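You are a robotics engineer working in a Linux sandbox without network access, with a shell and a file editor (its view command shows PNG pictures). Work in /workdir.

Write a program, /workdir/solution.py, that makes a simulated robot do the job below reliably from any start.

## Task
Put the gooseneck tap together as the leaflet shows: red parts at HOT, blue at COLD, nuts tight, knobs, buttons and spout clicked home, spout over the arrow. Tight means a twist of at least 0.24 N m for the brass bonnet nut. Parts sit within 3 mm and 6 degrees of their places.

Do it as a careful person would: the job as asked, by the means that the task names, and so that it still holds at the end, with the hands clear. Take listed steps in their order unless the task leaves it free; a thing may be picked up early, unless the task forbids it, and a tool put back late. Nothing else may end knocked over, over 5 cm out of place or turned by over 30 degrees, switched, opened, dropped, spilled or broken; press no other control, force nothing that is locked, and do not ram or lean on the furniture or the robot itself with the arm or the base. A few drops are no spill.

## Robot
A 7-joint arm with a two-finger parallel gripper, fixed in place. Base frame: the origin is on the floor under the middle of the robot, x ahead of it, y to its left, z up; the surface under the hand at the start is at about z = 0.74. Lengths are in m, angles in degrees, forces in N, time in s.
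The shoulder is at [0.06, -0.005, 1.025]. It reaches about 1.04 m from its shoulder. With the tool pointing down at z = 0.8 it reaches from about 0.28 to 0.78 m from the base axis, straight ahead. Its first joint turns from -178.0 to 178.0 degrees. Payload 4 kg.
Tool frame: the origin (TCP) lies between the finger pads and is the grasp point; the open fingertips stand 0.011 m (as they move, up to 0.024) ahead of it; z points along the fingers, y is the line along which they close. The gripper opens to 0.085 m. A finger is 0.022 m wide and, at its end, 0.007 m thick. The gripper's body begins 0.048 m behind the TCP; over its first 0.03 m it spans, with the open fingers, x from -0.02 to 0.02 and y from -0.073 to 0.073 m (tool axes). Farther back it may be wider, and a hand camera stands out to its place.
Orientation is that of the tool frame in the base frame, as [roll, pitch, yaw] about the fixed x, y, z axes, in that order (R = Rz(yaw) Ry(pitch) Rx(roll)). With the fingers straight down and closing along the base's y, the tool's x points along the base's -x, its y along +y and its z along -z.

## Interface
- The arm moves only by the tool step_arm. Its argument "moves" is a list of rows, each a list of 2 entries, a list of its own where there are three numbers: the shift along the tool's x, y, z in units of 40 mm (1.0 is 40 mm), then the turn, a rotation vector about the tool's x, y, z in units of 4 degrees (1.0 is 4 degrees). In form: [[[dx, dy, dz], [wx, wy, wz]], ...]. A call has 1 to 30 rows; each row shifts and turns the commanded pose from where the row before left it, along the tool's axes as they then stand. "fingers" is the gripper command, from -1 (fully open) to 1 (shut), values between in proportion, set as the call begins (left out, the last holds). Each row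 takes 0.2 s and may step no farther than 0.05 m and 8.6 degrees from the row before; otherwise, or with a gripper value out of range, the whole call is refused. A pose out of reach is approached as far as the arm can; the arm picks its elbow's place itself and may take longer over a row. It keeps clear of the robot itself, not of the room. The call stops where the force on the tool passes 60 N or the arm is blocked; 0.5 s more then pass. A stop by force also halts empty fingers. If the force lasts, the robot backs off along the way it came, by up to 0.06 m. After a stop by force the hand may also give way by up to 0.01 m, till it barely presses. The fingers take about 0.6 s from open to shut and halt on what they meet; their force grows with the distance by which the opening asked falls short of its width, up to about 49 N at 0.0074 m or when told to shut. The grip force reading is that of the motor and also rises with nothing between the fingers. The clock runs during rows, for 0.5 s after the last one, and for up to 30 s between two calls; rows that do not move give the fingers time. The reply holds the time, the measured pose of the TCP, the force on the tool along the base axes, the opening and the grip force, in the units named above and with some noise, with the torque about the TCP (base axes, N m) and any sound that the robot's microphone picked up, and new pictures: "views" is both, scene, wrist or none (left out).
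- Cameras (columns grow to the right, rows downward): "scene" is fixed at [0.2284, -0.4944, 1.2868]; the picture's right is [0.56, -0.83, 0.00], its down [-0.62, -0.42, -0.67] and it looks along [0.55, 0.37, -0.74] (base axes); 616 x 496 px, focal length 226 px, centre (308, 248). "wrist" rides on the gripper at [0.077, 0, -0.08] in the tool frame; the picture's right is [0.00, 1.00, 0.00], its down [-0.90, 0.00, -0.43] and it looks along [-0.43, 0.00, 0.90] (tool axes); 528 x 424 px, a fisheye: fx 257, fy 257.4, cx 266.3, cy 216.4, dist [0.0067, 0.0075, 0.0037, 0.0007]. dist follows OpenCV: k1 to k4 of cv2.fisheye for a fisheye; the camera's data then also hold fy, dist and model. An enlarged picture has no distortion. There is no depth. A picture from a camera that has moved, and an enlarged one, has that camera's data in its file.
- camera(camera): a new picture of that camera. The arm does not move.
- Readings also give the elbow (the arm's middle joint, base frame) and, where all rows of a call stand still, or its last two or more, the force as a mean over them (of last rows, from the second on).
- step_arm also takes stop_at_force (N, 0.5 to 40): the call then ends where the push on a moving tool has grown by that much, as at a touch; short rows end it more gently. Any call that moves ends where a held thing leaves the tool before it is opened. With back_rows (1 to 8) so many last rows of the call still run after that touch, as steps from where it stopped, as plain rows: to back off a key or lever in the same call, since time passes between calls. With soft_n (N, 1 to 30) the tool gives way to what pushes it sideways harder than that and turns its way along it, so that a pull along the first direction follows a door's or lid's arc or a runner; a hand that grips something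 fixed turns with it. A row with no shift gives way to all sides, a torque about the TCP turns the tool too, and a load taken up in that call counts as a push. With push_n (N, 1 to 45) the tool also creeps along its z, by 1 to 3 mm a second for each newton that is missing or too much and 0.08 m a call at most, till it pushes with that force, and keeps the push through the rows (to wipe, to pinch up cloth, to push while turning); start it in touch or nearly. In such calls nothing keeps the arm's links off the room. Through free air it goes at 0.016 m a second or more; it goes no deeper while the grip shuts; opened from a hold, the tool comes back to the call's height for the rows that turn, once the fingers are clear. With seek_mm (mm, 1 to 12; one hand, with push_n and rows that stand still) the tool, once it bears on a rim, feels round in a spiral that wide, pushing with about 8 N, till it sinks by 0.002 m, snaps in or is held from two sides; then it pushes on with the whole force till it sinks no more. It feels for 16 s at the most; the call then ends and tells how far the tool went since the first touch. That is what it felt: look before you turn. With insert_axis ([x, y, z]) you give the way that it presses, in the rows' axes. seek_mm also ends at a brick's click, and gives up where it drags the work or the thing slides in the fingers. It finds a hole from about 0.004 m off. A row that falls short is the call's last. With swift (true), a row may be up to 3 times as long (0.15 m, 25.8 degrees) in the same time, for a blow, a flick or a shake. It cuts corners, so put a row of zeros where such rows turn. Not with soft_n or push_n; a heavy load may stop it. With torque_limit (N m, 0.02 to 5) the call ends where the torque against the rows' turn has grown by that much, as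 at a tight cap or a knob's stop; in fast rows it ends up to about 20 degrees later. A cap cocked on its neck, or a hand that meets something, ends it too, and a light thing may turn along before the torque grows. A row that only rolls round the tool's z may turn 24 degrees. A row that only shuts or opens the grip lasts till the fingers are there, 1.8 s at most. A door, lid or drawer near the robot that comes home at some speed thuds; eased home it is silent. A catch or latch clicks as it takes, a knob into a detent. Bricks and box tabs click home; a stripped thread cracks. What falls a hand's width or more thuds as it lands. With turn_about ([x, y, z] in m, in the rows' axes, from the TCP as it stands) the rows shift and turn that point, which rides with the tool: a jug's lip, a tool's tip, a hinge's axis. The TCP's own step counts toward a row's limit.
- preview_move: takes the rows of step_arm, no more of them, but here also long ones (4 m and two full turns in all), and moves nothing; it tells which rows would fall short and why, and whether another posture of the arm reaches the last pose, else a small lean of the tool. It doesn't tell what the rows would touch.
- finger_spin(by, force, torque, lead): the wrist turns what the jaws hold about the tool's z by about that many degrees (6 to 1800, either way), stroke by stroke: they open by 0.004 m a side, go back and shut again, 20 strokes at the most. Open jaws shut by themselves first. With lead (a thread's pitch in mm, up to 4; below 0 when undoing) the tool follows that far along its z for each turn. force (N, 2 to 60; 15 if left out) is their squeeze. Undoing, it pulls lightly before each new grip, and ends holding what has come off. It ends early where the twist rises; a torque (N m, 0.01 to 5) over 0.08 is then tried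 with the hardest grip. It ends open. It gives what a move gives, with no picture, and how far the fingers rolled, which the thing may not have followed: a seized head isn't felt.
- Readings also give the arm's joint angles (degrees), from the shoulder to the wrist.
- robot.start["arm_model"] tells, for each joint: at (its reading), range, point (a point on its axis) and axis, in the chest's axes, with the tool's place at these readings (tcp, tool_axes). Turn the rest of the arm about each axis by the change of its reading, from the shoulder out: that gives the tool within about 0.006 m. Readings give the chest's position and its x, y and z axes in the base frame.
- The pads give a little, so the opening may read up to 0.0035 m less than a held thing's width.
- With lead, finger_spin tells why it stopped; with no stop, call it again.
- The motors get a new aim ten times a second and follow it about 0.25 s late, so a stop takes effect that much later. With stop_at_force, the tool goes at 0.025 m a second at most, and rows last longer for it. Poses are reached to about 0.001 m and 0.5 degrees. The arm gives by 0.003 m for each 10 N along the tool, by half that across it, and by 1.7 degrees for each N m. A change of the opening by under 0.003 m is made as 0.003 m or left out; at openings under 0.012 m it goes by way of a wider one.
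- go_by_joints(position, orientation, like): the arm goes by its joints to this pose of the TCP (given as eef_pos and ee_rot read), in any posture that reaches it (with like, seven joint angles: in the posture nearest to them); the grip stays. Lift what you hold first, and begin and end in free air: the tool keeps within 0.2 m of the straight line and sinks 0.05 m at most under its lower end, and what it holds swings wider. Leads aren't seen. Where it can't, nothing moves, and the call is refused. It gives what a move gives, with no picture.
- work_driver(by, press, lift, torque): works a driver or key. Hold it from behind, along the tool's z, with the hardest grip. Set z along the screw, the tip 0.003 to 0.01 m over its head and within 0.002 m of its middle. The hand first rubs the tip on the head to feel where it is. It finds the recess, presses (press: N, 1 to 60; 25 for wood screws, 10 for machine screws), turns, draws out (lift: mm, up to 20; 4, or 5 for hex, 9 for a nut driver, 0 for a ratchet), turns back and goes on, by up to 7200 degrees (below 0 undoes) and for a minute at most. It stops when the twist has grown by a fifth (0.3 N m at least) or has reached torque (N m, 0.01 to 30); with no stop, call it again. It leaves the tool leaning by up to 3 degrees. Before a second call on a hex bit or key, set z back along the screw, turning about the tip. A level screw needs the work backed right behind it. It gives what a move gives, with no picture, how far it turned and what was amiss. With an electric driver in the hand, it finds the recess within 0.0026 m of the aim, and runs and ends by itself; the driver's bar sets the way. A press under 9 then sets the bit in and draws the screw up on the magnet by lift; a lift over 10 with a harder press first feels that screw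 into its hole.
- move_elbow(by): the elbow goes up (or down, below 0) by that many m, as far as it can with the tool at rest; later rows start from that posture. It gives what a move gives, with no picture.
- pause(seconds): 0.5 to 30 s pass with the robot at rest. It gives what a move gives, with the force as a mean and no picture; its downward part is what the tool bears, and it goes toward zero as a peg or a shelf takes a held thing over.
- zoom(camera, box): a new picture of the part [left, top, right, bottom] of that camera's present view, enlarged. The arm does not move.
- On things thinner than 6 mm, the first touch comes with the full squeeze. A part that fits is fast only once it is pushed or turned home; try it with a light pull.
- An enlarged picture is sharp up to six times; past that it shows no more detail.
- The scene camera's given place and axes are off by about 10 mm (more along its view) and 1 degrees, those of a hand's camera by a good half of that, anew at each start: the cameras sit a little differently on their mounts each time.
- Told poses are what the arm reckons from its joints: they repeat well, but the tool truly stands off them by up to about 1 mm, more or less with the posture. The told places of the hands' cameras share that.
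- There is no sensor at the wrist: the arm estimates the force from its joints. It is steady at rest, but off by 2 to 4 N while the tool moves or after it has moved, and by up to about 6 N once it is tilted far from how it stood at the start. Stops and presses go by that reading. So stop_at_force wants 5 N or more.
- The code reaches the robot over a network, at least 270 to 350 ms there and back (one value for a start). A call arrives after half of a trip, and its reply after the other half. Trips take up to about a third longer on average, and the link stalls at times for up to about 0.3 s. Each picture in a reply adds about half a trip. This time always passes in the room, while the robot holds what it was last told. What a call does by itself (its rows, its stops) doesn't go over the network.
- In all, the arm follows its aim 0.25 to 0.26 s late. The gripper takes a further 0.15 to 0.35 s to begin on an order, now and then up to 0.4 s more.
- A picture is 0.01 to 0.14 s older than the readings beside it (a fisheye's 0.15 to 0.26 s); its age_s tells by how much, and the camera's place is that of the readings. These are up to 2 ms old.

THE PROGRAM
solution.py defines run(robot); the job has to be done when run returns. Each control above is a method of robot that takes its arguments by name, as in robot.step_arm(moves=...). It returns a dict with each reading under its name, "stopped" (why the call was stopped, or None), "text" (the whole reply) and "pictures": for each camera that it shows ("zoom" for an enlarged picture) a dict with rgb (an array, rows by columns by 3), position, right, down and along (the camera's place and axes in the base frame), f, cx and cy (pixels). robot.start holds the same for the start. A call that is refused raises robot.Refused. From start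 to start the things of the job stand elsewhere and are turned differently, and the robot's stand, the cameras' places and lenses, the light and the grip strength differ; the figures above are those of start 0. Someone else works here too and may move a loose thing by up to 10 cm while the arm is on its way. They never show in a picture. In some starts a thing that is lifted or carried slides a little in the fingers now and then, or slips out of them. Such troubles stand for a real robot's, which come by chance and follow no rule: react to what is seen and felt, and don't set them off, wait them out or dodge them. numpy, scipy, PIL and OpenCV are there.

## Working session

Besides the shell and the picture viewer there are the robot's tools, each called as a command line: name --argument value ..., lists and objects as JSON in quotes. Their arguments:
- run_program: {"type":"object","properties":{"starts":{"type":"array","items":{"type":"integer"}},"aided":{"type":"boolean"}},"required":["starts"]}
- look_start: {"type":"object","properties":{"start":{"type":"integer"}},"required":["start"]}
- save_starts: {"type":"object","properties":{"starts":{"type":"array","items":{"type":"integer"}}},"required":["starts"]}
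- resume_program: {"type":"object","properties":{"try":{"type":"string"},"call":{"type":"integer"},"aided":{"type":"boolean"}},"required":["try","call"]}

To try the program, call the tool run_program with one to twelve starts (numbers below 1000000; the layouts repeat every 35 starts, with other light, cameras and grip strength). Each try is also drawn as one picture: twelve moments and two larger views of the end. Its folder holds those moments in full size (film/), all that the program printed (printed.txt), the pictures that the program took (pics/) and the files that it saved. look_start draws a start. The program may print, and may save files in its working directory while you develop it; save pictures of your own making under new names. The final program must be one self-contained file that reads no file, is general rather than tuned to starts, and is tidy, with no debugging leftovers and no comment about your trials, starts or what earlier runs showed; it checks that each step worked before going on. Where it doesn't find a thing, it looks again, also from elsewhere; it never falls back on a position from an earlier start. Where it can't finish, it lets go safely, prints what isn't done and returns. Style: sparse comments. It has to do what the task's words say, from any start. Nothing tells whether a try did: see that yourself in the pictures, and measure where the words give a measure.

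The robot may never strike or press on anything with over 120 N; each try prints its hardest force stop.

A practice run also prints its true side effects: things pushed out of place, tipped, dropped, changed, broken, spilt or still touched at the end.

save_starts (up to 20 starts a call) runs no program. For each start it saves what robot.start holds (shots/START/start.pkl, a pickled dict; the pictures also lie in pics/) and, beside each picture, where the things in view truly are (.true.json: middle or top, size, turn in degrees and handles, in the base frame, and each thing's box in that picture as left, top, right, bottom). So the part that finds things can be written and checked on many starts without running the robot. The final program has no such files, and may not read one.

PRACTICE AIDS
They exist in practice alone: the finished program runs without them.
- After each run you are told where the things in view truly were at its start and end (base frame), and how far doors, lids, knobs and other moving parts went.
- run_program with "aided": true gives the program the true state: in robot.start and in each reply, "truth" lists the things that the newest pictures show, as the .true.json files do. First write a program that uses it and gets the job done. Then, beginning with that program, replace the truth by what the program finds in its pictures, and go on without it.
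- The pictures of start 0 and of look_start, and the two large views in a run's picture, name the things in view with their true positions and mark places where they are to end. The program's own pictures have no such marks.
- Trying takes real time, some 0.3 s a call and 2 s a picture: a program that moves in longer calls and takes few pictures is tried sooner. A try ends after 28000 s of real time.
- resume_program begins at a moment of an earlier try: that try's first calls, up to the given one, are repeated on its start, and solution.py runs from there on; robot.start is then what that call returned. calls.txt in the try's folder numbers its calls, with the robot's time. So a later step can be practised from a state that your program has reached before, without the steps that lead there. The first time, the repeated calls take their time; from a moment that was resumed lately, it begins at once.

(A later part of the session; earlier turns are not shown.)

```bash
cd /workdir && cat src/c_arm.py src/d_table.py
```

```text
# ---------------------------------------------------------------- moving

SHOULDER = np.array([0.06, -0.005, 1.025])
UPPER_ARM, FOREARM, HAND = 0.421, 0.314, 0.31
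LONGEST = 0.727
DOWN = np.diag([1.0, -1.0, -1.0])
STILL = [[0, 0, 0], [0, 0, 0]]


class Dropped(Failed):
    """The held part has left the fingers."""


def attitude(heading, lean=0):
    """Tool with its camera toward a heading, and its tip leaning that way."""
    return turn(heading * Z) @ turn(-lean * Y) @ DOWN


def to_polar(tool):
    """Radius, bearing, height, twist against the bearing, and the two parts of the tilt."""
    offset = tool.p - SHOULDER
    tilt = swing(-Z, tool.axis)
    twist = bearing(tilt.T @ tool.R[:, 0])
    return np.array([np.hypot(*offset[:2]), bearing(offset), tool.p[2],
                     wrap(twist - bearing(offset)), *(turn_of(tilt) @ turn(twist * Z))[:2]])


def from_polar(radius, azimuth, height, twist=0, roll=0, pitch=0):
    place = SHOULDER * (1, 1, 0) + turn(azimuth * Z) @ [radius, 0, height]
    return Pose(place, turn((azimuth + twist) * Z) @ turn([roll, pitch, 0]) @ DOWN)


def lookout(azimuth):
    return from_polar(0.42, azimuth, 1.10, pitch=-25)


def between(a, b, step):
    """Poses after a up to b; long ways sweep round the robot and never wind the wrist up."""
    def shares(length, degrees):
        return np.linspace(0, 1, int(max(length / step, degrees / 7)) + 2)[1:]

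    shift, rotation = b.p - a.p, turn_of(b.R @ a.R.T)
    if apart(a.p, b.p) < 0.15 and np.linalg.norm(rotation) < 20:
        return [Pose(a.p + shift * share, turn(rotation * share) @ a.R)
                for share in shares(np.linalg.norm(shift), np.linalg.norm(rotation))]
    a, b = to_polar(a), to_polar(b)
    d = b - a
    length = np.linalg.norm([d[0], np.radians(d[1]) * max(a[0], b[0]), d[2]])
    return [from_polar(*(a + d * share))
            for share in shares(length, abs(d[1] + d[3]) + np.hypot(d[4], d[5]))]


def wrist_of(tool):
    return tool.p - HAND * tool.axis - SHOULDER


def wrist_bend(tool):
    """Angle between forearm and hand with the elbow up."""
    wrist = wrist_of(tool)
    span = np.linalg.norm(wrist)
    cosine = (span ** 2 + FOREARM ** 2 - UPPER_ARM ** 2) / (2 * span * FOREARM)
    dip = turn(unit(np.cross(Z, wrist)) * np.degrees(np.arccos(np.clip(cosine, -1, 1))))
    return angle(dip @ wrist, tool.axis)


def within_reach(tool):
    """The pose, moved toward the robot or away from it as far as the arm demands."""
    wrist = wrist_of(tool)
    out = np.hypot(*wrist[:2])
    nearest = np.interp(wrist[2], (0.1, 0.3), (0.26, 0.17))
    farthest = np.sqrt(max(LONGEST ** 2 - wrist[2] ** 2, 0))
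    return tool + unit(wrist * (1, 1, 0)) * (np.clip(out, nearest, farthest) - out)


def reachable(tool):
    return (apart(within_reach(tool).p, tool.p) == 0 and wrist_bend(tool) < 106
            and abs(to_polar(tool)[3]) < 150)


class Arm:
    """The robot's controls; held is the part in the fingers, posed in the tool frame."""

    def __init__(self, robot):
        self.robot = robot
        self.clicks, self.held, self.stuck = 0, None, False
        self.note(robot.start)
        self.aim = self.tool
        self.wide = robot.start['pictures']['wrist']
        self.mount = self.tool.inverse() @ camera_of(self.wide)

    def note(self, reply):
        self.reply, self.opening = reply, reply['opening']
        self.tool = Pose(reply['eef_pos'],
                         Rotation.from_euler('xyz', reply['ee_rot'], degrees=True).as_matrix())
        self.clicks += sum('snap' in line or 'click' in line
                           for line in reply['text'].splitlines() if line.startswith('heard'))

    def call(self, control, **arguments):
        try:
            self.note(control(**arguments))
        except self.robot.Refused as refusal:
            self.aim, self.stuck = self.tool, True
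            raise Failed(f'a move was refused: {refusal}') from refusal
        if self.held and (self.opening < 4 * MM or self.reply['gripper_force'] < 8):
            self.aim, self.held = self.tool, None
            raise Dropped('the part slipped out of the fingers')

    def follow(self, poses, rest=2, opening=None, **options):
        """Runs through the poses; False if the arm was stopped on the way."""
        if opening is not None:
            options['fingers'] = float(np.clip(1 - 2 * opening / OPEN, -1, 1))
        poses = [*poses, *[poses[-1] if poses else self.aim] * rest]
        for first in range(0, len(poses), 30):
            rows = []
            for pose in poses[first:first + 30]:
                step, self.aim = self.aim.inverse() @ pose, pose
                rows.append([(step.p / 0.04).round(7).tolist(),
                             (turn_of(step.R) / 4).round(7).tolist()])
            self.call(self.robot.step_arm, moves=rows, **options)
            short = 'out of reach' in self.reply['text']
            if short or self.reply['stopped']:
                self.aim, self.stuck = self.tool, short
                return False
        return True

    def go(self, *stations, step=0.03, **options):
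        """A move through free air."""
        poses = [pose for a, b in zip((self.aim, *stations), stations)
                 for pose in between(a, b, step)]
        if not self.follow([within_reach(pose) for pose in poses], **options):
            raise Failed('the arm was held up on its way')
        self.recentre()

    def back_off(self, shift):
        """A short retreat from a touch, whose easing may be taken for a stop."""
        goal = self.aim + shift
        if not self.follow([within_reach(pose) for pose in between(self.aim, goal, 0.012)]):
            self.go(goal)
        self.recentre()

    def recentre(self):
        """Rows are relative, so the reckoned aim is drawn toward the readings at rest."""
        error = self.aim.inverse() @ self.tool
        share = 1 if np.linalg.norm(error.p) > 1.5 * MM else 0.4
        self.aim = self.aim @ Pose(error.p * share, turn(turn_of(error.R) * share))

    def feel(self, target, force=7, step=2 * MM):
        """Moves till the target or a touch; True at a touch."""
        return not self.follow(between(self.aim, target, step), stop_at_force=force)

    def seek(self):
        """Feels round for the opening under the held part, and pushes it down into that."""
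        self.call(self.robot.step_arm, moves=[STILL] * 3, push_n=8, seek_mm=4,
                  insert_axis=(-self.tool.R[2]).tolist())
        self.aim = self.tool

    def spin(self, degrees, torque):
        """Turns the nut between the fingers; gives how far, and whether the torque was reached."""
        self.call(self.robot.finger_spin, by=degrees, force=15, torque=torque,
                  lead=1.5 if degrees > 0 else -1.5)
        self.aim = self.tool
        return self.reply.get('fingers rolled', 0), 'torque asked' in self.reply['text']

    def fingers(self, opening):
        self.follow([], rest=1, opening=opening)

    def unwind(self, tool):
        """Goes by the joints to a high pose, in the plain elbow-up posture."""
        self.call(self.robot.go_by_joints, position=tool.p.tolist(),
                  orientation=Rotation.from_matrix(tool.R).as_euler('xyz', degrees=True).tolist(),
                  like=[float(bearing(wrist_of(tool))), 10, 0, 90, 0, 60, 0])
        self.aim, self.stuck = tool, False
        self.follow([])
        self.recentre()

    def view(self, picture):
        return View(picture, (self.tool, self.opening), self.tool @ self.mount)

    def look(self):
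        return self.view(self.robot.camera(camera='wrist')['pictures']['wrist'])

    def zoom(self, things, margin):
        """An enlarged picture of the things and what lies within margin of them."""
        wide = self.view(self.wide)
        points = np.vstack([thing.skin() for thing in things])
        points = points[wide.covers(points)]
        if len(points) < 10:
            return self.look()
        uv = wide.pixel(points)
        low, high = uv.min(0), uv.max(0)
        half = max((high - low).max() / 2 + margin / wide.grain(points.mean(0)), 30)
        size = np.array(wide.rgb.shape[1::-1])
        half = min(half, size.min() / 2)
        middle = np.clip((low + high) / 2, half, size - half)
        box = [int(n) for n in (*(middle - half), *(middle + half))]
        return self.view(self.robot.zoom(camera='wrist', box=box)['pictures']['zoom'])

# ---------------------------------------------------------------- the table

def colours(view):
    """Masks of the colours that matter; tan is wood or brass, pale is white or chrome."""
    r, g, b = np.moveaxis(cv2.GaussianBlur(view.rgb, (0, 0), 0.7) + 6, -1, 0)
    red = (r > 1.7 * g) & (r > 1.5 * b) & (g < 1.6 * b) & (r > 40)
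    blue = (b > 1.42 * g) & (b > 1.7 * r) & (b > 40)
    tan = (r > 1.5 * b) & (g > 1.25 * b) & (r > 0.9 * g) & (r > 45) & ~red
    pale = (r > 0.86 * g) & (r > 0.8 * b) & (g > 75) & ~red & ~tan
    table = (r < 0.84 * g) & (b > 0.7 * g) & (g > 18) & ~blue
    masks = dict(red=red, blue=blue, tan=tan, pale=pale, table=table, other=~table,
                 label=red | blue)
    return {name: mask.astype(np.float32) for name, mask in masks.items()}


# How the fixtures look from above: (colour, weight, x range, range of |y|) in mm.
BOARD = [('other', 1, (-35, 55), (0, 145)), ('tan', 1, (32, 58), (0, 65)),
         ('label', 1, (34, 54), (75, 128)), ('table', 0.5, (80, 95), (0, 150)),
         ('table', 0.5, (-40, 60), (175, 190))]
RACK = [('tan', 1, (-22, 22), (0, 62)), ('table', 0.4, (-25, 25), (70, 90)),
        ('table', 0.3, (30, 48), (0, 65)), ('table', 0.3, (-48, -30), (0, 65))]
STAND = [('tan', 1, (-23, 23), (10, 23)), ('pale', 0.3, (-10, 10), (0, 10)),
         ('table', 0.4, (-30, 30), (35, 55)), ('table', 0.2, (35, 55), (0, 30)),
         ('table', 0.2, (-55, -35), (0, 30))]
LEAFLET = [('other', 1, (-40, 0), (0, 205)), ('table', 0.6, (0, 30), (0, 210)),
           ('table', 0.6, (-30, 0), (220, 260))]


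def find_fixture(views, pattern, z, cell=4 * MM, taken=()):
    """Where at height z a pattern fits the pictures best: (score from 0 to 1, pose)."""
    xs, ys = np.arange(-0.25, 1.3, cell), np.arange(-1.2, 1.2, cell)
    grid = np.stack(np.broadcast_arrays(xs, ys[:, None], z), -1)
    names = sorted({name for name, *_ in pattern})
    plan, seen = 0, 1e-6
    for view in views:
        masks = colours(view)
        shown = view.covers(grid) & ~view.behind_hand(grid)
        layers = view.sample(np.dstack([masks[name] for name in names] + [view.rgb.max(-1)]), grid)
        shown = (shown & (layers[..., -1] > 6))[..., None]
        plan, seen = plan + layers[..., :-1] * shown, seen + shown
    plan = (plan / seen).astype(np.float32)
    for points in taken:
        cells = ((points - grid[0, 0])[:, :2] / cell).astype(np.int32)
        cv2.fillConvexPoly(plan, cv2.convexHull(cells), 0)
    half = int(max(np.hypot(max(map(abs, x)), y[1]) for *_, x, y in pattern) * MM / cell) + 1
    ticks = np.arange(-half, half + 1) * cell / MM
    patch = np.stack(np.broadcast_arrays(ticks, ticks[:, None], 0), -1)

    def best_at(yaw):
        x, y, _ = np.moveaxis(patch @ turn(yaw * Z), -1, 0)
        template = np.zeros((*x.shape, len(names)), np.float32)
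        for name, weight, (x0, x1), (y0, y1) in pattern:
            area = (x0 <= x) & (x <= x1) & (y0 <= abs(y)) & (abs(y) <= y1)
            template[..., names.index(name)] += weight * area / area.sum()
        _, score, _, (i, j) = cv2.minMaxLoc(cv2.matchTemplate(plan, template, cv2.TM_CCORR))
        return score / template.sum(), yaw, i, j

    rough = max(map(best_at, range(0, 360, 8)))[1]
    score, yaw, i, j = max(map(best_at, range(rough - 5, rough + 6)))
    return score, Pose(grid[j + half, i + half], turn(yaw * Z))
```

```bash
cd /workdir && cat src/e_scene.py src/f_plan.py
```

```text
# ---------------------------------------------------------------- what stands where

TABLE = 0.74
PLATE = 50 * MM
SPACING = 101.5 * MM
SIDES = ('red', 'blue')
STEPS = [(kind, side) for kind in ('cartridge', 'nut', 'knob', 'button') for side in SIDES]
STEPS += [('collar', None), ('spout', None)]
COLOURED = ('cartridge', 'button')
# What a spot of some colour can be; on the fixtures, tan and the rest are not told apart.
KINDS = dict(red=COLOURED, blue=COLOURED, tan=('nut', 'spout'), other=('knob', 'collar', 'spout'),
             unclear=('nut', 'knob', 'collar', 'spout'))


def colour_of(kind, side):
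    return side if kind in COLOURED else None


def block(pose, *ranges):
    """Points on the faces of a box, given by its three ranges in mm."""
    ticks = [np.linspace(a, b, int((b - a) / 7) + 2) for a, b in ranges]
    points = np.stack(np.meshgrid(*ticks), -1).reshape(-1, 3)
    return pose(points[(points[..., None] == np.array(ranges)).any((1, 2))] * MM)


def lying(kind):
    """The attitudes in which a part can lie on a flat top."""
    if kind == 'spout':
        downs, step = [np.array([0.0, side, 0.06]) for side in (-1, 1)], 6
    else:
        corners = SHAPES[kind][0][1].corners
        hull = ConvexHull(np.vstack([corners, corners * (-1, 1)]))
        lengths = np.linalg.norm(np.diff(hull.points[hull.simplices], axis=1)[:, 0], axis=1)
        sides = hull.equations[lengths > 6 * MM]
        downs, step = [np.array([r, 0, h]) for r, h, _ in sides if r > 0.8], 12
    return [turn(yaw * Z) @ swing(down, -Z) for down in downs for yaw in range(0, 360, step)]


def leaning(kind):
    """Attitudes that cover the ways in which a part can lean on something."""
    def ring(tilt, step):
        count = round(360 * np.sin(np.radians(tilt)) / step)
        return [turn(turn(yaw * Z) @ X * tilt) for yaw in np.arange(count) * 360 / count]

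    if kind == 'spout':
        return [tilt @ flat for tilt in ring(18, 18) + ring(36, 22) for flat in lying(kind)[::2]]
    return [R for tilt in range(15, 180, 15) for R in ring(tilt, 15)]


def along_sight(view, point):
    """The doubt about a part whose support is not known."""
    return doubt((1.5, 1.5, 8), (5, 5, 5), swing(Z, view.ray(point)))


def blobs(view, mask, level):
    """The patches of a mask that are about as large as a part, as (patch, place)."""
    count, labels, stats, middles = cv2.connectedComponentsWithStats(mask.astype(np.uint8))
    for i in range(1, count):
        place = view.on_plane(middles[i], Z * (level + 0.015))
        size = np.sqrt(stats[i, cv2.CC_STAT_AREA]) * view.grain(place)
        if 12 * MM < size < 0.12 and view.grain(place) < 2.6 * MM:
            yield labels == i, place


class Scene:
    """The body with what is fitted on it, the fixtures round it and the loose parts."""

    def __init__(self, arm):
        self.arm = arm
        self.table = TABLE
        self.body = self.stand = None
        self.stacks, self.loose, self.fixtures, self.views = {}, [], [], []

    def things(self, but=()):
        return [thing for things in (*self.stacks.values(), self.loose) for thing in things
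                if thing not in but]

    def round_about(self, point, but=()):
        return [thing for thing in self.things(but) if apart(thing.middle, point) < 0.2]

    def obstacles(self, but=()):
        return np.vstack(self.fixtures + [thing.skin() for thing in self.things(but)])

    def missing(self):
        wanted = Counter((kind, colour_of(kind, side)) for kind, side in STEPS)
        return wanted - Counter((thing.kind, thing.colour) for thing in self.things())

    @staticmethod
    def tubes(body):
        return [Thing(kind, body @ Pose(Y * SPACING * side))
                for kind, side in (('seat', -1), ('socket', 0), ('seat', 1))]

    def survey(self):
        """Finds the body, the fixtures and the parts; tries other directions if need be."""
        arm = self.arm
        first = [View(picture, (arm.tool, arm.opening))
                 for picture in arm.robot.start['pictures'].values()]
        guess = max((find_fixture([view], BOARD, TABLE + 0.03, 6 * MM) for view in first),
                    key=lambda found: found[0])[1]
        for ahead in (bearing(guess.p - SHOULDER), 0, 40, -40):
            try:
                arm.go(Pose(arm.tool.p * (1, 1, 0) + 1.1 * Z, arm.tool.R), opening=OPEN)
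                return self.survey_toward(ahead)
            except Failed as problem:
                print(f'survey: {problem}')
                trace('PROBLEM', problem)
        raise GivenUp('the tap body was not found')

    def survey_toward(self, ahead):
        arm = self.arm
        arm.unwind(lookout(ahead))
        self.views = []
        for offset in (-28, 28, 0):
            arm.go(lookout(ahead + offset))
            self.views.insert(0, arm.look())
        score, board = find_fixture(self.views, BOARD, TABLE + 0.03)
        if score < 0.6:
            raise Failed('the tap body is not in sight')
        self.calibrate(board + Z * (PLATE - 0.03))
        for view in self.views:
            view.camera = view.hand[0] @ arm.mount
        self.read_labels(self.views[0])
        self.find_fixtures()
        for view in self.views:
            if self.missing():
                arm.go(view.hand[0])
                self.scan()

    def calibrate(self, body):
        """Finds the body's place and the camera's seat on the hand from views of the tubes."""
        arm, sightings = self.arm, []
        given, rough = arm.mount, body

        def model(v):
            return (given @ Pose(v[:3] * 5 * MM, turn(v[3:6] * 0.7)),
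                    Pose(rough.p + v[6:9] * (0.03, 0.03, 0.002), turn(v[9] * 5 * Z) @ rough.R))

        def misfit(v):
            mount, body = model(v)
            tubes = self.tubes(body)
            seen = [((tool @ mount).local(tubes[i].top), ray) for tool, i, ray in sightings]
            return np.concatenate([v, *[np.cross(a, b) / (0.3 * MM) for a, b in seen]])

        for twist, roll in ((None, None), (-70, 0), (0, -20), (0, 20), (70, 0)):
            if twist is not None:
                R = from_polar(0, bearing(body.p - SHOULDER), 0, twist, roll).R
                arm.go(Pose(body.p + 0.032 * Z - 0.15 * R[:, 2], R))
            view = arm.zoom(self.tubes(body), 25 * MM)
            shift = view.match(self.tubes(body), span=25 * MM, cell=MM)[1]
            for i, tube in enumerate(self.tubes(body + shift)):
                score, motion = view.locate([tube], (), 8 * MM)
                if score > 0.4:
                    sightings.append((arm.tool, i, unit(view.camera.local(motion(tube.top)))))
            fitted = least_squares(misfit, np.zeros(10), loss='soft_l1', f_scale=2)
            arm.mount, body = model(fitted.x)
        trace('calibrated', fitted.x[:6] * np.repeat([5, 0.7], 3), body.p, bearing(body.R[:, 0]), 'res', (0.3 * np.linalg.norm(fitted.fun[10:].reshape(-1, 3), axis=1)).round(1))
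        if np.sum(np.linalg.norm(fitted.fun[10:].reshape(-1, 3), axis=1) < 4) < 9:
            arm.mount = given
            raise Failed('the tubes of the body were not made out')
        self.body, self.table = body, body.p[2] - PLATE

    def read_labels(self, view):
        """HOT is printed on red and COLD on blue."""
        masks = colours(view)
        left, socket, right = self.tubes(self.body)
        redness = [view.sample(masks['red'] - masks['blue'],
                               block(seat.pose, (36, 52), (-25, 25), (-20, -20))[None]).mean()
                   for seat in (left, right)]
        if redness[0] * redness[1] >= 0:
            raise Failed('HOT and COLD could not be told apart')
        hot, cold = (left, right) if redness[0] > 0 else (right, left)
        self.stacks = {'red': [hot], 'blue': [cold], None: [socket]}

    def find_fixtures(self):
        body = self.body + Z * -PLATE
        self.fixtures = [block(body, (-28, 28), (-130, 130), (30, 50)),
                         block(body, (-40, 60), (-150, 150), (0, 30)),
                         block(body, (-5, 25), (-172, 172), (0, 4))]
        score, rack = find_fixture(self.views, RACK, self.table + 0.02)
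        if score > 0.6:
            self.fixtures.append(block(rack, (-28, 28), (-68, 68), (-20, 0)))
        _, self.stand = find_fixture(self.views, STAND, self.table + 0.03, taken=self.fixtures)
        self.fixtures.append(block(self.stand, (-28, 28), (-28, 28), (-30, 0)))
        score, leaflet = find_fixture(self.views, LEAFLET, self.table)
        if score > 0.6:
            self.fixtures.append(block(leaflet @ Pose(R=turn(-19 * Y)),
                                       (-7, 0), (-215, 215), (0, 290)))

    def scan(self, sought=None):
        """Brings the list of loose parts up to date; a sought kind is tried in every attitude."""
        view = self.arm.look()
        masks = colours(view)
        for part in list(self.loose):
            if view.covers(part.skin()).all() and part.kind != 'spout':
                if masks['other'][view.cover([part.skin()], 0)].mean() < 0.07:
                    self.revisit(part, 15 * MM)
        if ('spout', None) in self.missing():
            self.check_stand()
        tried = []
        while self.missing():
            spots = [(colour, place) for colour, place in self.strays(view, masks, sought)
                     if all(apart(place, other) > 12 * MM for other in tried)
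                     and any(kind in KINDS[colour] and shade in (None, colour)
                             for kind, shade in self.missing())]
            if not spots:
                break
            colour, place = min(spots, key=lambda spot: (spot[0] == 'unclear', view.grain(spot[1])))
            tried.append(place)
            self.identify(colour, place, sought)

    def strays(self, view, masks, on_fixtures):
        """Spots that nothing known explains, as (colour, place)."""
        def colour(blob, names, fallback):
            return next((name for name in names if masks[name][blob].mean() > 0.15), fallback)

        def closed(mask):
            return cv2.morphologyEx(mask.astype(np.uint8), cv2.MORPH_CLOSE, np.ones((5, 5))) > 0

        tool, opening = view.hand
        clouds = [block(tool, *box.T / MM) for box in hand_boxes(opening)[:8]]
        clouds += [at(solid.skin()) for thing in self.things() for at, solid in thing.pieces()]
        known, fixed = view.cover(clouds, 2), view.cover(self.fixtures, 2)
        free = ~known & ~fixed
        for blob, place in blobs(view, closed(masks['other']) & free, self.table):
            rim = (cv2.dilate(blob.astype(np.uint8), np.ones((15, 15))) > blob) & free
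            if masks['table'][rim].sum() > 0.7 * rim.sum():
                yield colour(blob, ('red', 'blue', 'tan'), 'other'), place
        for earlier in self.views if on_fixtures else ():
            if np.linalg.norm(earlier.camera.p - view.camera.p) < 0.01:
                changed = closed(view.changes(earlier, self.table + 0.04) & ~known)
                for blob, place in blobs(view, changed & (masks['other'] > 0), self.table + 0.03):
                    if (blob & fixed).any():
                        yield colour(blob, SIDES, 'unclear'), place

    def settled(self, part, view):
        """The part, slid along the line of sight till its lowest point rests on some top."""
        skin, ray = part.skin(), view.ray(part.middle)
        lowest = skin[:, 2].min()
        foot = skin[skin[:, 2] < lowest + MM].mean(0)
        level = self.table
        for points in self.fixtures:
            top = points[:, 2].max()
            x, y, _ = foot + ray * (top - lowest) / ray[2]
            edge = cv2.convexHull(points[:, :2].astype(np.float32))
            if level < top < self.table + 0.06 and cv2.pointPolygonTest(edge, (x, y), False) > 0:
                level = top
        return part.moved(Pose(ray * (level - lowest) / ray[2]))

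    def identify(self, colour, place, sought):
        """Takes a close look at a spot, and lists the part that lies there."""
        kinds = [kind for kind in KINDS[colour] if (kind == 'spout') == (sought == 'spout')]
        span, cell = (0.08, 2.5 * MM) if sought == 'spout' else (0.022, 0.8 * MM)
        view = self.arm.zoom([Thing('collar', Pose(place - 0.015 * Z))], 2 * span - 0.02)
        others = self.round_about(place)

        def best(guesses, errors, cell):
            parts = [Thing(kind, Pose(R=R), colour_of(kind, colour)) for kind, R in guesses]
            parts = [self.settled(part.moved(Pose(place - part.skin().mean(0))), view)
                     for part in parts]
            return view.best_of(parts, others, span, errors, cell) if parts else (0, None)

        sure = 0.85 if sought else 0.62
        score, part = best([(kind, R) for kind in kinds if kind != 'spout'
                            for R in (np.eye(3), DOWN)], RESTING, cell)
        trace('identify', colour, place, 'standing', part, score)
        if score < sure:
            rival, flat = best([(kind, R) for kind in kinds for R in lying(kind)], RESTING, cell)
            trace('    lying', flat, rival)
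            score, part = (rival, flat) if rival > score else (score, part)
        part = part and self.settled(part, view)
        if score < sure and sought in kinds:
            errors = along_sight(view, place)
            rival, awry = best([(sought, R) for R in leaning(sought)], errors, 1.6 * cell)
            trace('    leaning', awry, rival, angle(awry.pose.axis, Z))
            if rival > score + 0.1:
                score, part, awry.doubt = rival - 0.05, awry, errors
        if score > (0.4 if sought == 'spout' else 0.5):
            trace('  listed', part, score, part.middle, angle(part.pose.axis, Z), _truth(part))
            self.enter(part)

    def enter(self, part):
        """Lists a part; if there are too many now, the nearest of its like has been moved."""
        if all(np.linalg.norm(other.middle - part.middle) > 15 * MM for other in self.loose):
            twins = [other for other in self.loose if str(other) == str(part)]
            if (part.kind, part.colour) in self.missing():
                self.loose.append(part)
            elif twins:
                self.loose.remove(min(twins, key=lambda other: apart(other.middle, part.middle)))
                self.loose.append(part)

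    def check_stand(self):
        foot = Pose(self.stand.p - 27 * MM * Z, self.body.R)
        guesses = [Thing('spout', foot @ Pose(R=turn(yaw * Z))) for yaw in range(0, 360, 6)]
        if self.arm.view(self.arm.wide).covers(guesses[0].skin()).mean() > 0.6:
            score, part = self.arm.zoom(guesses[:1], 0.03).best_of(guesses, (), 0.022, WOBBLY)
            trace('spout', score, part.pose.p, bearing(part.pose.R[:, 0]), angle(part.pose.axis, Z))
            if score > 0.4:
                part.doubt = WOBBLY
                self.loose.append(part)

    def revisit(self, part, span):
        """Measures a loose part anew; forgets it if it is no longer there."""
        view = self.arm.zoom([part], span + 4 * MM)
        others = self.round_about(part.middle, [part])
        score, seen = view.best_of([part], others, span, part.doubt)
        if abs(part.pose.axis[2]) > 0.99 and part.kind != 'spout':
            rival, flipped = view.best_of([part.turned(180 * X)], others, span, part.doubt)
            trace('   flipped?', rival) if rival > score - 0.1 else 0
            score, seen = (rival, flipped) if rival > score + 0.03 else (score, seen)
        trace('revisit', part, score, (seen.middle - part.middle) / MM, _truth(seen))
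        part.pose = seen.pose
        if score < (0.35 if part.kind == 'spout' else 0.45):
            self.loose.remove(part)

    def free_spots(self):
        """Bare places on the table between the robot and the body, with the room round them."""
        spots = self.body([(x, y, -PLATE) for x in np.arange(0.12, 0.27, 0.035)
                           for y in np.arange(-0.28, 0.29, 0.04)])
        ring = spots[:, None] + Turned.circle(0.08, 0, 0.03)
        bare = np.max([view.sample(colours(view)['table'], ring) for view in self.views], 0)
        gaps = cKDTree(self.obstacles()[:, :2]).query(spots[:, :2])[0]
        good = bare.mean(1) > 0.85
        return list(zip(spots[good], gaps[good]))


# ---------------------------------------------------------------- keeping clear

BLOCKED = 50
CORNERS = np.indices((2, 2, 2)).reshape(3, -1).T


class Room:
    """The space that the things on the table leave for the hand and what it holds."""

    def __init__(self, points, table, held=None):
        self.points, self.table = points, table
        self.load = held and held.skin()[::3]
        self.tree = held and cKDTree(points)

    def gaps(self, tool, opening):
        """How near each box of the hand, and the load, come to anything."""
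        boxes, local = hand_boxes(opening), tool.local(self.points)
        local = local[(abs(local - (0.02, 0, -0.15)) < (0.115, 0.12, 0.21)).all(1)]
        beyond = np.maximum(boxes[:, :1] - local, local - boxes[:, 1:]).clip(0)
        gaps = np.sqrt((beyond ** 2).sum(-1).min(1, initial=1))
        heights = tool(boxes[:, CORNERS, range(3)])[..., 2].min(1) - self.table
        gaps[4:] = np.minimum(gaps, heights)[4:]
        if not self.tree:
            return gaps
        load = tool(self.load)
        nearest = self.tree.query(load, distance_upper_bound=0.05)[0].min()
        return np.r_[gaps, min(nearest, load[:, 2].min() - self.table)]

    def crowding(self, tools, opening):
        gaps = np.min([self.gaps(within_reach(tool), opening) for tool in tools], axis=0)
        return (np.sum((1 - gaps / 0.03).clip(0) ** 2) + 5 * (1 - gaps.min() / 0.008).clip(0)
                + BLOCKED * (gaps.min() < 1.5 * MM))

    def way_out(self, tool, opening):
        """Back along the fingers or straight up, whichever leaves more room."""
        return Z if self.tree else min((-tool.axis, Z), key=lambda way: sum(
            self.crowding([tool + way * d], opening) for d in np.arange(0.02, 0.17, 0.025)))


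def strain(tool):
    """Upright, untwisted poses with elbow and wrist well bent are the cheapest."""
    return (angle(tool.axis, -Z) / 12 + (to_polar(tool)[3] / 120) ** 2
            + max(0, 1 - wrist_bend(tool) / 15)
            + max(0, np.linalg.norm(wrist_of(tool)) - 0.705) / 0.008)


# ---------------------------------------------------------------- grasps

# In mm: the width between the pads, the stretch of the axis where the part is that wide,
# and how far over its foot the pads have to stay for it to be fitted.
GRIPS = dict(cartridge=(9, 28, 50, 27), nut=(36, 1, 13, 3), knob=(46, 8, 25, 8),
             button=(24, 7, 13, 7), collar=(50, 2, 8, 3), spout=(19, 81, 101, 50))
LYING = dict(cartridge=82, nut=90, knob=90, button=90, collar=104, spout=93)
LEANS = range(-35, 61, 5)
SLACK = 20 * MM

# With a tilt, the part is first set down on the table with its axis at that tilt.
Grasp = namedtuple('Grasp', 'width opening tilt')


def width_of(part):
    return GRIPS[part.kind][0] * MM


def bite(part, R, floors, fitting):
    """Lays the pads well on the part, over floors given as (up, height over its lowest point).

    Gives the tool pose and a cost that grows as the pads cover less of the part.
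    """
    width, low, high, floor = np.multiply(GRIPS[part.kind], MM)
    tip, skin = fingertip(width), part.skin()
    waist = part.pose(Z * np.linspace(low, high, 8)[:, None])
    x, z = np.mgrid[-12:12.1:1, -8:36:0.5].reshape(2, -1) * MM
    places = waist.mean(0) - np.outer(x, R[:, 0]) - np.outer(z, R[:, 2])
    ends = np.array([(a, b * (width / 2 + 0.018), tip) for a in (-0.011, 0.011) for b in (-1, 1)])
    floors = [(up, (skin @ up).min() + height) for up, height in floors]
    if fitting or part.kind == 'cartridge':
        floors.append((part.pose.axis, part.pose.p @ part.pose.axis + floor))
    clear = np.all([places @ up + (ends @ R.T @ up).min() >= level for up, level in floors], 0)
    across, _, deep = ((waist - waist.mean(0)) @ R).T
    inside = np.minimum(0.011 - abs(across + x[:, None]), tip - deep - z[:, None])
    worth = (inside / 0.004).clip(0, 1).mean(1) * clear - 2 * np.hypot(3 * x, z)
    best = worth.argmax()
    return Pose(places[best], R), 12 * max(0, 0.45 - worth[best]) + BLOCKED * (worth[best] < 0.1)


def fitting_grasps(part):
    """Grasps with which the part can be taken straight to its place."""
    if part.kind == 'spout':
        ways = [(attitude(side * off, -lean), abs(lean - 47) / 6 + 5 * (off < 55))
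                for side in (-1, 1) for off in range(0, 111, 10) for lean in (40, 47, 54)]
    else:
        ways = [(attitude(heading, lean), abs(lean) / 30 + (lean < 0))
                for heading in range(0, 360, 10) for lean in LEANS if lean <= 45]
    for R, extra in ways:
        R = part.pose.R @ R
        if R[2, 2] < -0.47 and abs(R[2, 1]) < 0.3:
            tool, cost = bite(part, R, [(Z, 2.5 * MM)], True)
            yield tool, cost + extra, width_of(part), None


def turning_grasps(part):
    """Grasps across its axis with which a part can be set down in a better way."""
    axis, flat = part.pose.axis, LYING[part.kind]
    headings = range(0, 360, 15) if abs(axis[2]) > 0.97 else bearing(axis) + np.array([0, 180])
    for heading, lean in product(headings, LEANS):
        R = attitude(heading, lean)
        for tilt in (flat, -flat) if part.kind == 'spout' else (0, flat, -flat):
            wanted = lean_for(R.T @ axis, tilt)
            later = np.clip(wanted, LEANS[0], LEANS[-1])
            if abs(wanted - later) < 12 and not (part.upright and tilt):
                floors = [(Z, 2 * MM), (R @ attitude(0, later)[2], -MM if tilt else 2 * MM)]
                tool, cost = bite(part, R, floors, False)
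                cost += abs(wanted - later) / 3 + abs(later) / 12 + (18 if tilt else 5)
                yield tool, cost, width_of(part), tilt


def endwise_grasps(part):
    """Grasps by the flat ends, to take a part away from something that it lies against."""
    axis, lowest = part.pose.axis, part.skin()[:, 2].min()
    if part.kind != 'spout' and abs(axis[2]) < 0.5:
        for side, lean in product((-90, 90), range(-30, 31, 10)):
            R = attitude(bearing(axis) + side, lean)
            tool = Pose(part.middle - R[:, 2] * (fingertip(part.height) - 6 * MM), R)
            tips = tool([(x, 0, fingertip(part.height)) for x in (-0.011, 0.011)])
            yield tool + Z * max(0, lowest + 2 * MM - tips[:, 2].min()), 32, part.height, 90


def grasps(part):
    for tool, cost, width, tilt in (*fitting_grasps(part), *turning_grasps(part),
                                    *endwise_grasps(part)):
        yield tool, cost, Grasp(width, width + SLACK, tilt)
        yield tool, cost + 3, Grasp(width, width + SLACK / 2, tilt)


def lean_for(axis, tilt):
    """The lean of the tool that gives this tilt to an axis fixed in the tool frame."""
    return wrap(np.degrees(np.arctan2(axis[0], -axis[2])) - tilt) if abs(axis[1]) < 0.7 else 0
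```

```bash
cd /workdir && cat src/g_job.py
```

```text
# ---------------------------------------------------------------- the job

# Height of each part's foot over the plate, in mm: when set on, and when home.
HEIGHTS = dict(cartridge=(2, 2), nut=(18, 12), knob=(30.5, 29.3), button=(55.5, 55), collar=(0, 0),
               spout=(4, 4))
NUT_TORQUE = 0.42
ATTEMPTS = 20


class Job:
    def __init__(self, robot):
        self.arm = Arm(robot)
        self.scene = Scene(self.arm)
        self.spurned, self.lost_at = [], None
        self.clicks_before = self.wound = 0

    def room(self, but=(), held=None, also=np.zeros((0, 3))):
        points = np.vstack([self.scene.obstacles(but), also])
        return Room(points, self.scene.table, held or self.arm.held)

    def cheapest(self, options, crowding):
        """The best of some (tool pose, cost, note); poses like one that failed cost more."""
        def aversion(tool):
            return 8 * sum(np.linalg.norm(tool.p - other.p) < 0.08
                           and np.linalg.norm(turn_of(tool.R @ other.R.T)) < 25
                           for other in self.spurned)

        best = None, BLOCKED, None
        rated = [(tool, cost + strain(tool) + aversion(tool), note)
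                 for tool, cost, note in options if cost < BLOCKED and reachable(tool)]
        for tool, cost, note in sorted(rated, key=lambda option: option[1]):
            if cost < best[1]:
                best = min(best, (tool, cost + crowding(tool, note), note),
                           key=lambda option: option[1])
        return best

    def travel(self, goal, opening=None):
        """Goes to the goal by the lowest way that is free."""
        arm, start, room = self.arm, self.arm.aim, self.room()
        width = max(arm.opening, opening or 0)
        ways = [(start, room.way_out(start, arm.opening)), (goal, room.way_out(goal, width))]
        lowest = 0.03 if apart(start.p, goal.p) < 0.05 else 0.08
        if self.scene.missing() and not arm.held:
            lowest = 0.24 if ('spout', None) in self.scene.missing() else 0.11
        lowest = max(self.scene.table + lowest, min(start.p[2], goal.p[2], 1.1))
        margin = 35 * MM if arm.held and arm.held.kind == 'spout' else 15 * MM
        for level in np.arange(lowest, 1.13, 0.02):
            up, over = (tool + way * max(level - tool.p[2], 0) / way[2] for tool, way in ways)
            if all(room.gaps(within_reach(tool), width).min() > margin
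                   for tool in between(up, over, 0.02)):
                break
        try:
            if up.p[2] > start.p[2]:
                arm.go(up, rest=0)
            arm.go(over, goal, opening=opening)
        except Dropped:
            raise
        except Failed:
            self.spurned.append(goal)
            raise

    def straighten_arm(self):
        """Brings the arm back to its plain posture if it has got into an awkward one."""
        arm = self.arm
        _, _, elbow, _, forearm, wrist, roll = arm.reply['joint angles']
        odd = wrist < 10 or abs(forearm) > 80 or abs(elbow) > 60 or abs(roll) > 150
        if arm.stuck or odd and not arm.held:
            trace('unwinding', arm.reply['joint angles'])
            way = self.room().way_out(arm.aim, arm.opening)
            clear = arm.aim + way * 0.08
            arm.follow([within_reach(pose) for pose in (
                *between(arm.aim, clear, 0.03),
                *between(clear, clear + Z * max(1.05 - clear.p[2], 0), 0.03))])
            arm.unwind(lookout(bearing(arm.tool.p - SHOULDER)))

    def overlook(self, point, distance):
        """A tool pose with the camera over a point."""
        room, ahead = self.room(), bearing(point - SHOULDER)
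        attitudes = [turn(turn(ahead * Z) @ Y * -lean) @ attitude(ahead + twist)
                     for twist in range(-90, 91, 15) for lean in range(0, 41, 10)]
        tool, _, _ = self.cheapest([(Pose(point - R @ [0.02, 0, distance], R), 0, None)
                                    for R in attitudes], lambda tool, _: room.crowding([tool], OPEN))
        return tool or lookout(ahead)

    def search_poses(self):
        scene = self.scene
        if self.lost_at is not None:
            point, self.lost_at = np.r_[self.lost_at[:2], scene.table], None
            yield self.overlook(point, 0.3 if ('spout', None) in scene.missing() else 0.2)
        yield from (view.hand[0] for view in scene.views)
        for x, y in ((0, 0), (-0.1, 0.2), (-0.1, -0.2), (0.15, 0.25), (0.15, -0.25)):
            yield self.overlook(scene.body([x, y, -PLATE]), 0.25)
        yield from (lookout(bearing(scene.body.p - SHOULDER) + offset) for offset in (50, -50))

    def find(self, kind, colour):
        """The loose parts of that kind; if one is missing, the table is searched."""
        scene = self.scene
        poses = self.search_poses()
        while True:
            parts = [part for part in scene.loose if (part.kind, part.colour) == (kind, colour)]
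            tool = next(poses, None) if self.lost_at is not None or not parts else None
            if not tool:
                break
            self.travel(tool, OPEN)
            scene.scan(kind)
        if not parts:
            raise GivenUp(f'no {Thing(kind, Pose(), colour)} was found')
        return parts

    def seat(self, kind, side, home=False):
        """The pose of a part on the body."""
        return self.scene.stacks[side][0].pose + Z * HEIGHTS[kind][home] * MM

    def plan_fit(self, held, side, but=()):
        """The best way to put a held part on its stack: (tool pose, cost, (part pose, hover))."""
        stack, seat = self.scene.stacks[side], self.seat(held.kind, side)
        lift = Z * (max(thing.top[2] for thing in stack) + 8 * MM - seat.p[2])
        room, opening = self.room([*stack, *but], held), width_of(held) + 14 * MM
        options = []
        for yaw in range(-180, 180, 10):
            pose = seat @ Pose(R=turn(yaw * Z))
            tool = pose @ held.pose.inverse() + lift
            if held.kind == 'spout':
                cost, aside = abs(yaw) / 40 + BLOCKED * (abs(yaw) > 100), Z * 0.022
            else:
                cost, aside = 0, unit(tool.R[:, 0] * (1, 1, 0)) * -0.045
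            options.append((tool, cost, (pose, tool + aside)))
        return self.cheapest(options, lambda tool, note: room.crowding(
            [tool + (Z * 0.008 - lift), note[1], (tool + -lift) @ Pose(Z * -0.04)], opening))

    def plan_grasp(self, part, side):
        """The best way to take a part up: (tool pose, cost, grasp)."""
        arch = part.pose(SKINS[part.kind][SKINS[part.kind][:, 0] > 0.03])
        room, fits = self.room([part], also=arch), {}

        def crowding(tool, grasp):
            approach = [tool @ Pose(Z * -back) for back in (0, 0.025, 0.05, 0.08)]
            cost = room.crowding(approach, grasp.opening)
            if cost > BLOCKED or grasp.tilt is not None:
                return cost
            held = part.moved(tool.inverse())
            key = tuple(held.pose.R[:, 0 if part.kind == 'spout' else 2].round(2))
            if key not in fits:
                fits[key] = self.plan_fit(held, side, [part])[1]
            return cost + fits[key] * (0.5 if fits[key] < BLOCKED else 1)

        return self.cheapest(grasps(part), crowding)

    def pick(self, kind, side):
        """Takes a part up; gives the tilt at which it has to be set down first, if any."""
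        arm, scene = self.arm, self.scene
        plans = [(*self.plan_grasp(part, side), part)
                 for part in self.find(kind, colour_of(kind, side))]
        tool, cost, grasp, part = min(plans, key=lambda plan: plan[1])
        if not tool:
            scene.loose.remove(part)
            self.lost_at, self.spurned = part.middle, []
            raise Failed(f'there is no room to take the {part}')
        trace('pick', part, part.middle, angle(part.pose.axis, Z), 'cost', cost, to_polar(tool)[3:].round(0), grasp.opening / MM, grasp.tilt)
        planned, grip = part.at(part.pose), part.pose.inverse() @ tool

        def look_again(span):
            if part in scene.loose:
                scene.revisit(part, span)
            if part not in scene.loose:
                self.lost_at = None if (kind, part.colour) not in scene.missing() else planned.middle
            if (part not in scene.loose or np.linalg.norm(part.middle - planned.middle) > 12 * MM
                    or angle(part.pose.axis, planned.pose.axis) > 12):
                raise Failed(f'the {part} is not as it was')

        self.travel(tool @ Pose(Z * -0.06), grasp.opening)
        scene.scan()
        look_again(15 * MM)
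        try:
            arm.go(part.pose @ grip @ Pose(Z * -0.05), rest=0)
            if arm.feel(part.pose @ grip, 9, 5 * MM):
                raise Failed('the fingers met something')
            look_again(5 * MM)
            if np.linalg.norm((part.pose @ grip).p - arm.tool.p) > MM:
                arm.go(part.pose @ grip)
            arm.fingers(0)
            trace('gripped', arm.opening / MM, arm.reply['joint angles'])
            if abs(arm.opening - grasp.width + MM) > 3 * MM:
                raise Failed(f'the fingers did not close on the {part}')
        except Failed:
            self.spurned.append(tool)
            arm.fingers(grasp.opening)
            arm.back_off(arm.aim.axis * -0.06)
            raise
        scene.loose.remove(part)
        arm.held = part.moved(arm.tool.inverse())
        arm.held.doubt = part.doubt
        arm.go(arm.aim + Z * (0.07 if kind == 'spout' else 0.04), step=0.012, rest=0)
        return grasp.tilt

    def measure_held(self, others=()):
        """Finds how the part sits in the fingers now, for it may have slid down or swung."""
        arm = self.arm
        tool, part = arm.tool, arm.held.moved(arm.tool)
        view = arm.zoom([part, *others], 25 * MM if part.kind == 'spout' else 10 * MM)
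        across = tool.R[:, 1]
        level = unit(np.cross(across, Z))
        vague = 1 if arm.held.doubt is RESTING and part.kind != 'spout' else 3
        errors = doubt((0.7 * vague, 0.7, 3), (0.3 * vague, 3, 0.3 * vague),
                       np.column_stack([level, across, np.cross(level, across)]))
        errors[3:, :3] = np.cross(np.radians(errors[3:, 3:]), part.middle - tool.p)
        score, seen = view.best_of([part], others, 4 * MM, errors)
        if score < 0.6:
            guesses = [part.at((part.pose + Z * -slide).turned(turn(across * swung), tool.p))
                       for swung in range(-35, 36, 5) for slide in (0, 0.008, 0.016, 0.024)]
            rival, slid = view.best_of(guesses, others, 6 * MM, errors)
            trace('   wide', score, rival)
            score, seen = (rival, slid) if rival > score + 0.04 else (score, seen)
        trace('held', part, score, tool.R.T @ (seen.middle - part.middle) / MM, tool.R.T @ turn_of(seen.pose.R @ part.pose.R.T), _truth(seen))
        if score > 0.4:
            arm.held = seen.moved(tool.inverse())
        return view

    def let_go(self):
        arm = self.arm
        arm.held = None
        arm.fingers(arm.opening + 14 * MM)
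        arm.back_off(arm.aim.axis * -0.06)

    def set_down(self, tilt):
        """Puts the held part on a free spot of the table, if possible at that tilt."""
        arm, scene, room = self.arm, self.scene, self.room()
        flat = LYING[arm.held.kind]
        if arm.held.kind == 'spout':
            tilt = min((flat, -flat), key=lambda tilt: abs(lean_for(arm.held.pose.axis, tilt) - 12))

        def placed(spot, heading, tilt):
            lean = 0 if tilt is None else lean_for(arm.held.pose.axis, tilt)
            R = attitude(heading, np.clip(lean, LEANS[0] - 3, LEANS[-1] + 3))
            skin = arm.held.skin() @ R.T
            return Pose(spot - np.r_[skin.mean(0)[:2], skin[:, 2].min()], R)

        options = []
        for (spot, gap), heading, way in product(scene.free_spots(), range(0, 360, 20), (tilt, None)):
            tool = placed(spot, heading, way)
            outward = tool.R @ arm.held.pose.axis @ unit((spot - SHOULDER) * (1, 1, 0))
            cost = 8 * max(0, 1 - gap / 0.13) + 15 * max(0, outward + 0.1) * bool(tilt)
            cost += 3 * apart(spot, arm.tool.p) + 25 * (way is None)
            options.append((tool, cost, (spot, heading, way)))
        tool, cost, note = self.cheapest(options, lambda tool, _: room.crowding(
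            [tool + Z * 0.008, tool @ Pose(Z * -0.06)], arm.opening + 14 * MM))
        if not tool:
            raise GivenUp('there is no free spot on the table')
        trace('set down', arm.held, note, 'cost', cost, to_polar(tool)[3:].round(0))
        self.travel(tool + Z * 0.03)
        self.measure_held()
        tool = placed(*note)
        arm.go(tool + Z * 0.015)
        arm.feel(tool + Z * -2 * MM)
        self.lost_at = arm.tool(arm.held.skin()).mean(0)
        self.let_go()

    def insert(self, side):
        """Lowers the held part onto its place and lets go of it."""
        arm, stack = self.arm, self.scene.stacks[side]
        if arm.held.kind == 'spout':
            self.measure_held()
        above, cost, note = self.plan_fit(arm.held, side)
        if not above:
            raise Failed(f'there is no room to fit the {arm.held}')
        seat, hover = note
        trace('insert', arm.held, 'cost', cost, to_polar(above)[3:].round(0), 'yaw', wrap(bearing(seat.R[:, 0]) - bearing(self.scene.body.R[:, 0])))
        lift = Z * (above(arm.held.pose.p)[2] - seat.p[2])
        self.travel(hover)
        view, part = self.measure_held(stack), arm.held
        score, motion = view.locate(stack, [part.moved(arm.tool)], 3 * MM, doubt((2, 2, 0)))
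        trace('target', score, (motion(seat.p) - seat.p) / MM, arm.reply['joint angles'])
        tool = (motion @ seat if score > 0.35 else seat) @ part.pose.inverse()
        trace('', *_inject(self, tool))
        if np.linalg.norm(turn_of(tool.R @ above.R.T)) > 8:
            raise Failed(f'the {part} has swung in the fingers')
        arm.go(tool + lift, step=0.015)
        self.clicks_before, self.wound = arm.clicks, 0
        with suppress(Dropped):
            arm.feel(tool + Z * -4 * MM)
            trace('inserted', (arm.tool.p - tool.p) / MM)
            if arm.tool.p[2] - tool.p[2] > 2 * MM:
                arm.seek()
                trace('sought', (arm.tool.p - tool.p) / MM, arm.reply['text'].splitlines()[-1], arm.reply['wrist_force'])
            if arm.tool.p[2] - tool.p[2] > 3 * MM:
                arm.back_off(Z * (tool.p[2] - arm.aim.p[2]) + lift)
                raise Failed(f'the {part} did not go in')
        stack.append(part.at(seat))
        self.let_go()

    def sight(self, side):
        """Whether the top part of a stack is seen on it; the spout's turn is brought up to date."""
        *below, part = self.scene.stacks[side]
        spout = part.kind == 'spout'
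        guesses = [part.turned(yaw * Z) for yaw in (range(-24, 25, 4) if spout else [0])]
        view = self.arm.zoom([part], 12 * MM)
        score, seen = view.best_of(guesses, below, 4 * MM, WOBBLY if spout else RESTING)
        off = np.linalg.norm(seen.middle - part.middle)
        trace('sight', part, score, (seen.middle - part.middle) / MM, turn_of(seen.pose.R @ self.scene.body.R.T).round(1), _truth(seen))
        if score < (0.4 if spout else 0.52) or off > (8 if spout else 3.5) * MM:
            return False
        part.pose = Pose(part.pose.p, turn(bearing(seen.pose.R[:, 0]) * Z))
        return True

    def confirm(self, side):
        stack = self.scene.stacks[side]
        if not self.sight(side):
            self.travel(self.overlook(stack[-1].top, 0.05 + stack[-1].height), OPEN)
            if not self.sight(side):
                self.lost_at = stack[-1].middle
                raise Failed(f'the {stack.pop()} is not in its place')

    def over(self, side, point, reach, opening, headings=range(0, 360, 10)):
        """The best tool pose that points down at a point of a stack from that far."""
        room = self.room(self.scene.stacks[side])
        attitudes = [(attitude(heading, lean), lean) for heading in headings for lean in (0, 4)]
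        tool, _, _ = self.cheapest(
            [(Pose(point - R[:, 2] * reach, R), lean, None) for R, lean in attitudes],
            lambda tool, _: room.crowding([tool, tool + Z * 0.04], opening))
        if not tool:
            raise Failed('there is no room over the body')
        return tool

    def tighten(self, side):
        arm, nut = self.arm, self.scene.stacks[side][-1]
        opening, tight = width_of(nut) + SLACK, False
        tool = self.over(side, nut.pose.p, 3 * MM + fingertip(width_of(nut)), opening)
        self.travel(tool + Z * 0.03, opening)
        if arm.feel(tool, 9, 5 * MM):
            arm.back_off(Z * 0.04)
            raise Failed('the fingers met something')
        for _ in range(4):
            if not tight:
                degrees, tight = arm.spin(1800, NUT_TORQUE)
                self.wound += degrees
                trace('spin', (arm.tool.p - tool.p) / MM, degrees)
        bound = tight and self.wound < 900
        if bound:
            self.wound = max(0, self.wound - abs(arm.spin(-720, 2 * NUT_TORQUE)[0]))
            arm.fingers(opening)
        arm.back_off(Z * 0.06)
        if bound or not tight:
            raise Failed('the nut binds on its thread' if bound else 'the nut does not get tight')
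        nut.pose = self.seat('nut', side, home=True)

    @property
    def clicked(self):
        return self.arm.clicks > self.clicks_before

    def press(self, tool):
        """Pushes down from a touch near that pose, harder and harder, till it clicks."""
        arm = self.arm
        idle = np.array(arm.reply['wrist_force'])
        arm.feel(tool + Z * -4 * MM)
        top = arm.aim.p[2]
        while not self.clicked and top - arm.aim.p[2] < 0.05:
            force = arm.reply['wrist_force'] - idle
            step = np.r_[force[:2] * 0.1, -4 if force[2] < 40 else -2] * MM
            if force[2] > 52 or not arm.follow(between(arm.aim, arm.aim + step, 2.5 * MM)):
                break
        trace('pressed', self.clicked, (arm.tool.p - tool.p) / MM, 'deep', (top - arm.aim.p[2]) / MM, np.array(arm.reply['wrist_force']) - idle)
        arm.follow(between(arm.aim, Pose(arm.tool.p, tool.R) + Z * MM, 6 * MM), rest=1)

    def click_in(self, side):
        arm, part = self.arm, self.scene.stacks[side][-1]
        if not self.clicked:
            opening = 22 * MM if part.kind == 'knob' else 0
            tool = self.over(side, part.top, fingertip(opening), opening)
            self.travel(tool + Z * 0.03, opening)
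            arm.go(tool + Z * 5 * MM)
            self.press(tool)
            arm.back_off(Z * 0.04)
        if not self.clicked:
            raise Failed(f'the {part} did not click home')
        part.pose = self.seat(part.kind, side, home=True)

    def click_spout(self):
        """Takes the spout by the top of its riser, turns it over the arrow and presses it home."""
        arm, spout, opening = self.arm, self.scene.stacks[None][-1], 45 * MM

        def skew():
            return wrap(bearing(self.scene.body.R[:, 0]) - bearing(spout.pose.R[:, 0]))

        def grip():
            return self.over(None, spout.pose(Z * 0.132), 0, opening, [bearing(-spout.pose.R[:, 0])])

        self.straighten_arm()
        self.travel(grip() + Z * 0.075, opening)
        self.sight(None)
        if self.clicked and abs(skew()) < 2:
            return
        tool = grip()
        try:
            arm.go(tool + Z * 0.07, rest=0)
            if arm.feel(tool, 9, 5 * MM):
                raise Failed('the fingers met something')
            arm.fingers(0)
            if self.clicked:
                arm.follow(between(arm.aim, tool + Z * 0.02, 2 * MM))
                arm.feel(tool)
                self.clicks_before = arm.clicks
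            for _ in range(4):
                if not self.sight(None) or abs(skew()) < 0.7:
                    break
                motion = Pose().turned(turn(skew() * Z), spout.pose.p)
                tool, spout.pose = motion @ tool, motion @ spout.pose
                arm.go(tool)
            if abs(skew()) < 2:
                self.press(tool)
        finally:
            arm.fingers(opening)
            arm.back_off(Z * 0.075)
        self.confirm(None)
        if not self.clicked or abs(skew()) > 2.5:
            raise Failed('the spout is not home over the arrow')

    def fit(self, kind, side):
        """Does one step of the leaflet, and tries again whatever part of it fails."""
        arm, stack = self.arm, self.scene.stacks[side]
        self.spurned, tilt, misses = [], None, 0
        for _ in range(ATTEMPTS):
            try:
                self.straighten_arm()
                if stack[-1].kind == kind and misses >= 3 and not self.clicked:
                    self.scene.loose.append(stack.pop())
                if stack[-1].kind != kind:
                    if not arm.held:
                        tilt, misses = 0, 0
                        tilt = self.pick(kind, side)
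                    if tilt is not None or misses >= 3:
                        self.set_down(tilt or 0)
                        continue
                    self.insert(side)
                    misses = 0
                self.confirm(side)
                if kind == 'nut':
                    self.tighten(side)
                elif kind == 'spout':
                    self.click_spout()
                elif kind in ('knob', 'button'):
                    self.click_in(side)
                return
            except Failed as problem:
                print(f'{kind}: {problem}')
                trace('PROBLEM', problem)
                misses += 1
                if isinstance(problem, Dropped):
                    self.lost_at = arm.tool.p
        raise GivenUp(f'the {kind} could not be fitted')

    def leave(self):
        """Puts down whatever is still held, and takes the hand away."""
        self.spurned = []
        for _ in range(3):
            with suppress(Failed, GivenUp):
                self.straighten_arm()
                if self.arm.held:
                    self.set_down(0)
                return self.travel(lookout(bearing(self.arm.tool.p - SHOULDER)), OPEN)


def run(robot):
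    job, steps = Job(robot), list(STEPS)
    try:
        job.scene.survey()
        while steps:
            job.fit(*steps[0])
            steps.pop(0)
        print('The tap is assembled.')
    except GivenUp as reason:
        left = ', '.join(kind + {'red': ' at HOT', 'blue': ' at COLD', None: ''}[side]
                         for kind, side in steps)
        print(f'Stopped: {reason}. Not done: {left}.')
    if job.scene.fixtures:
        job.leave()
```

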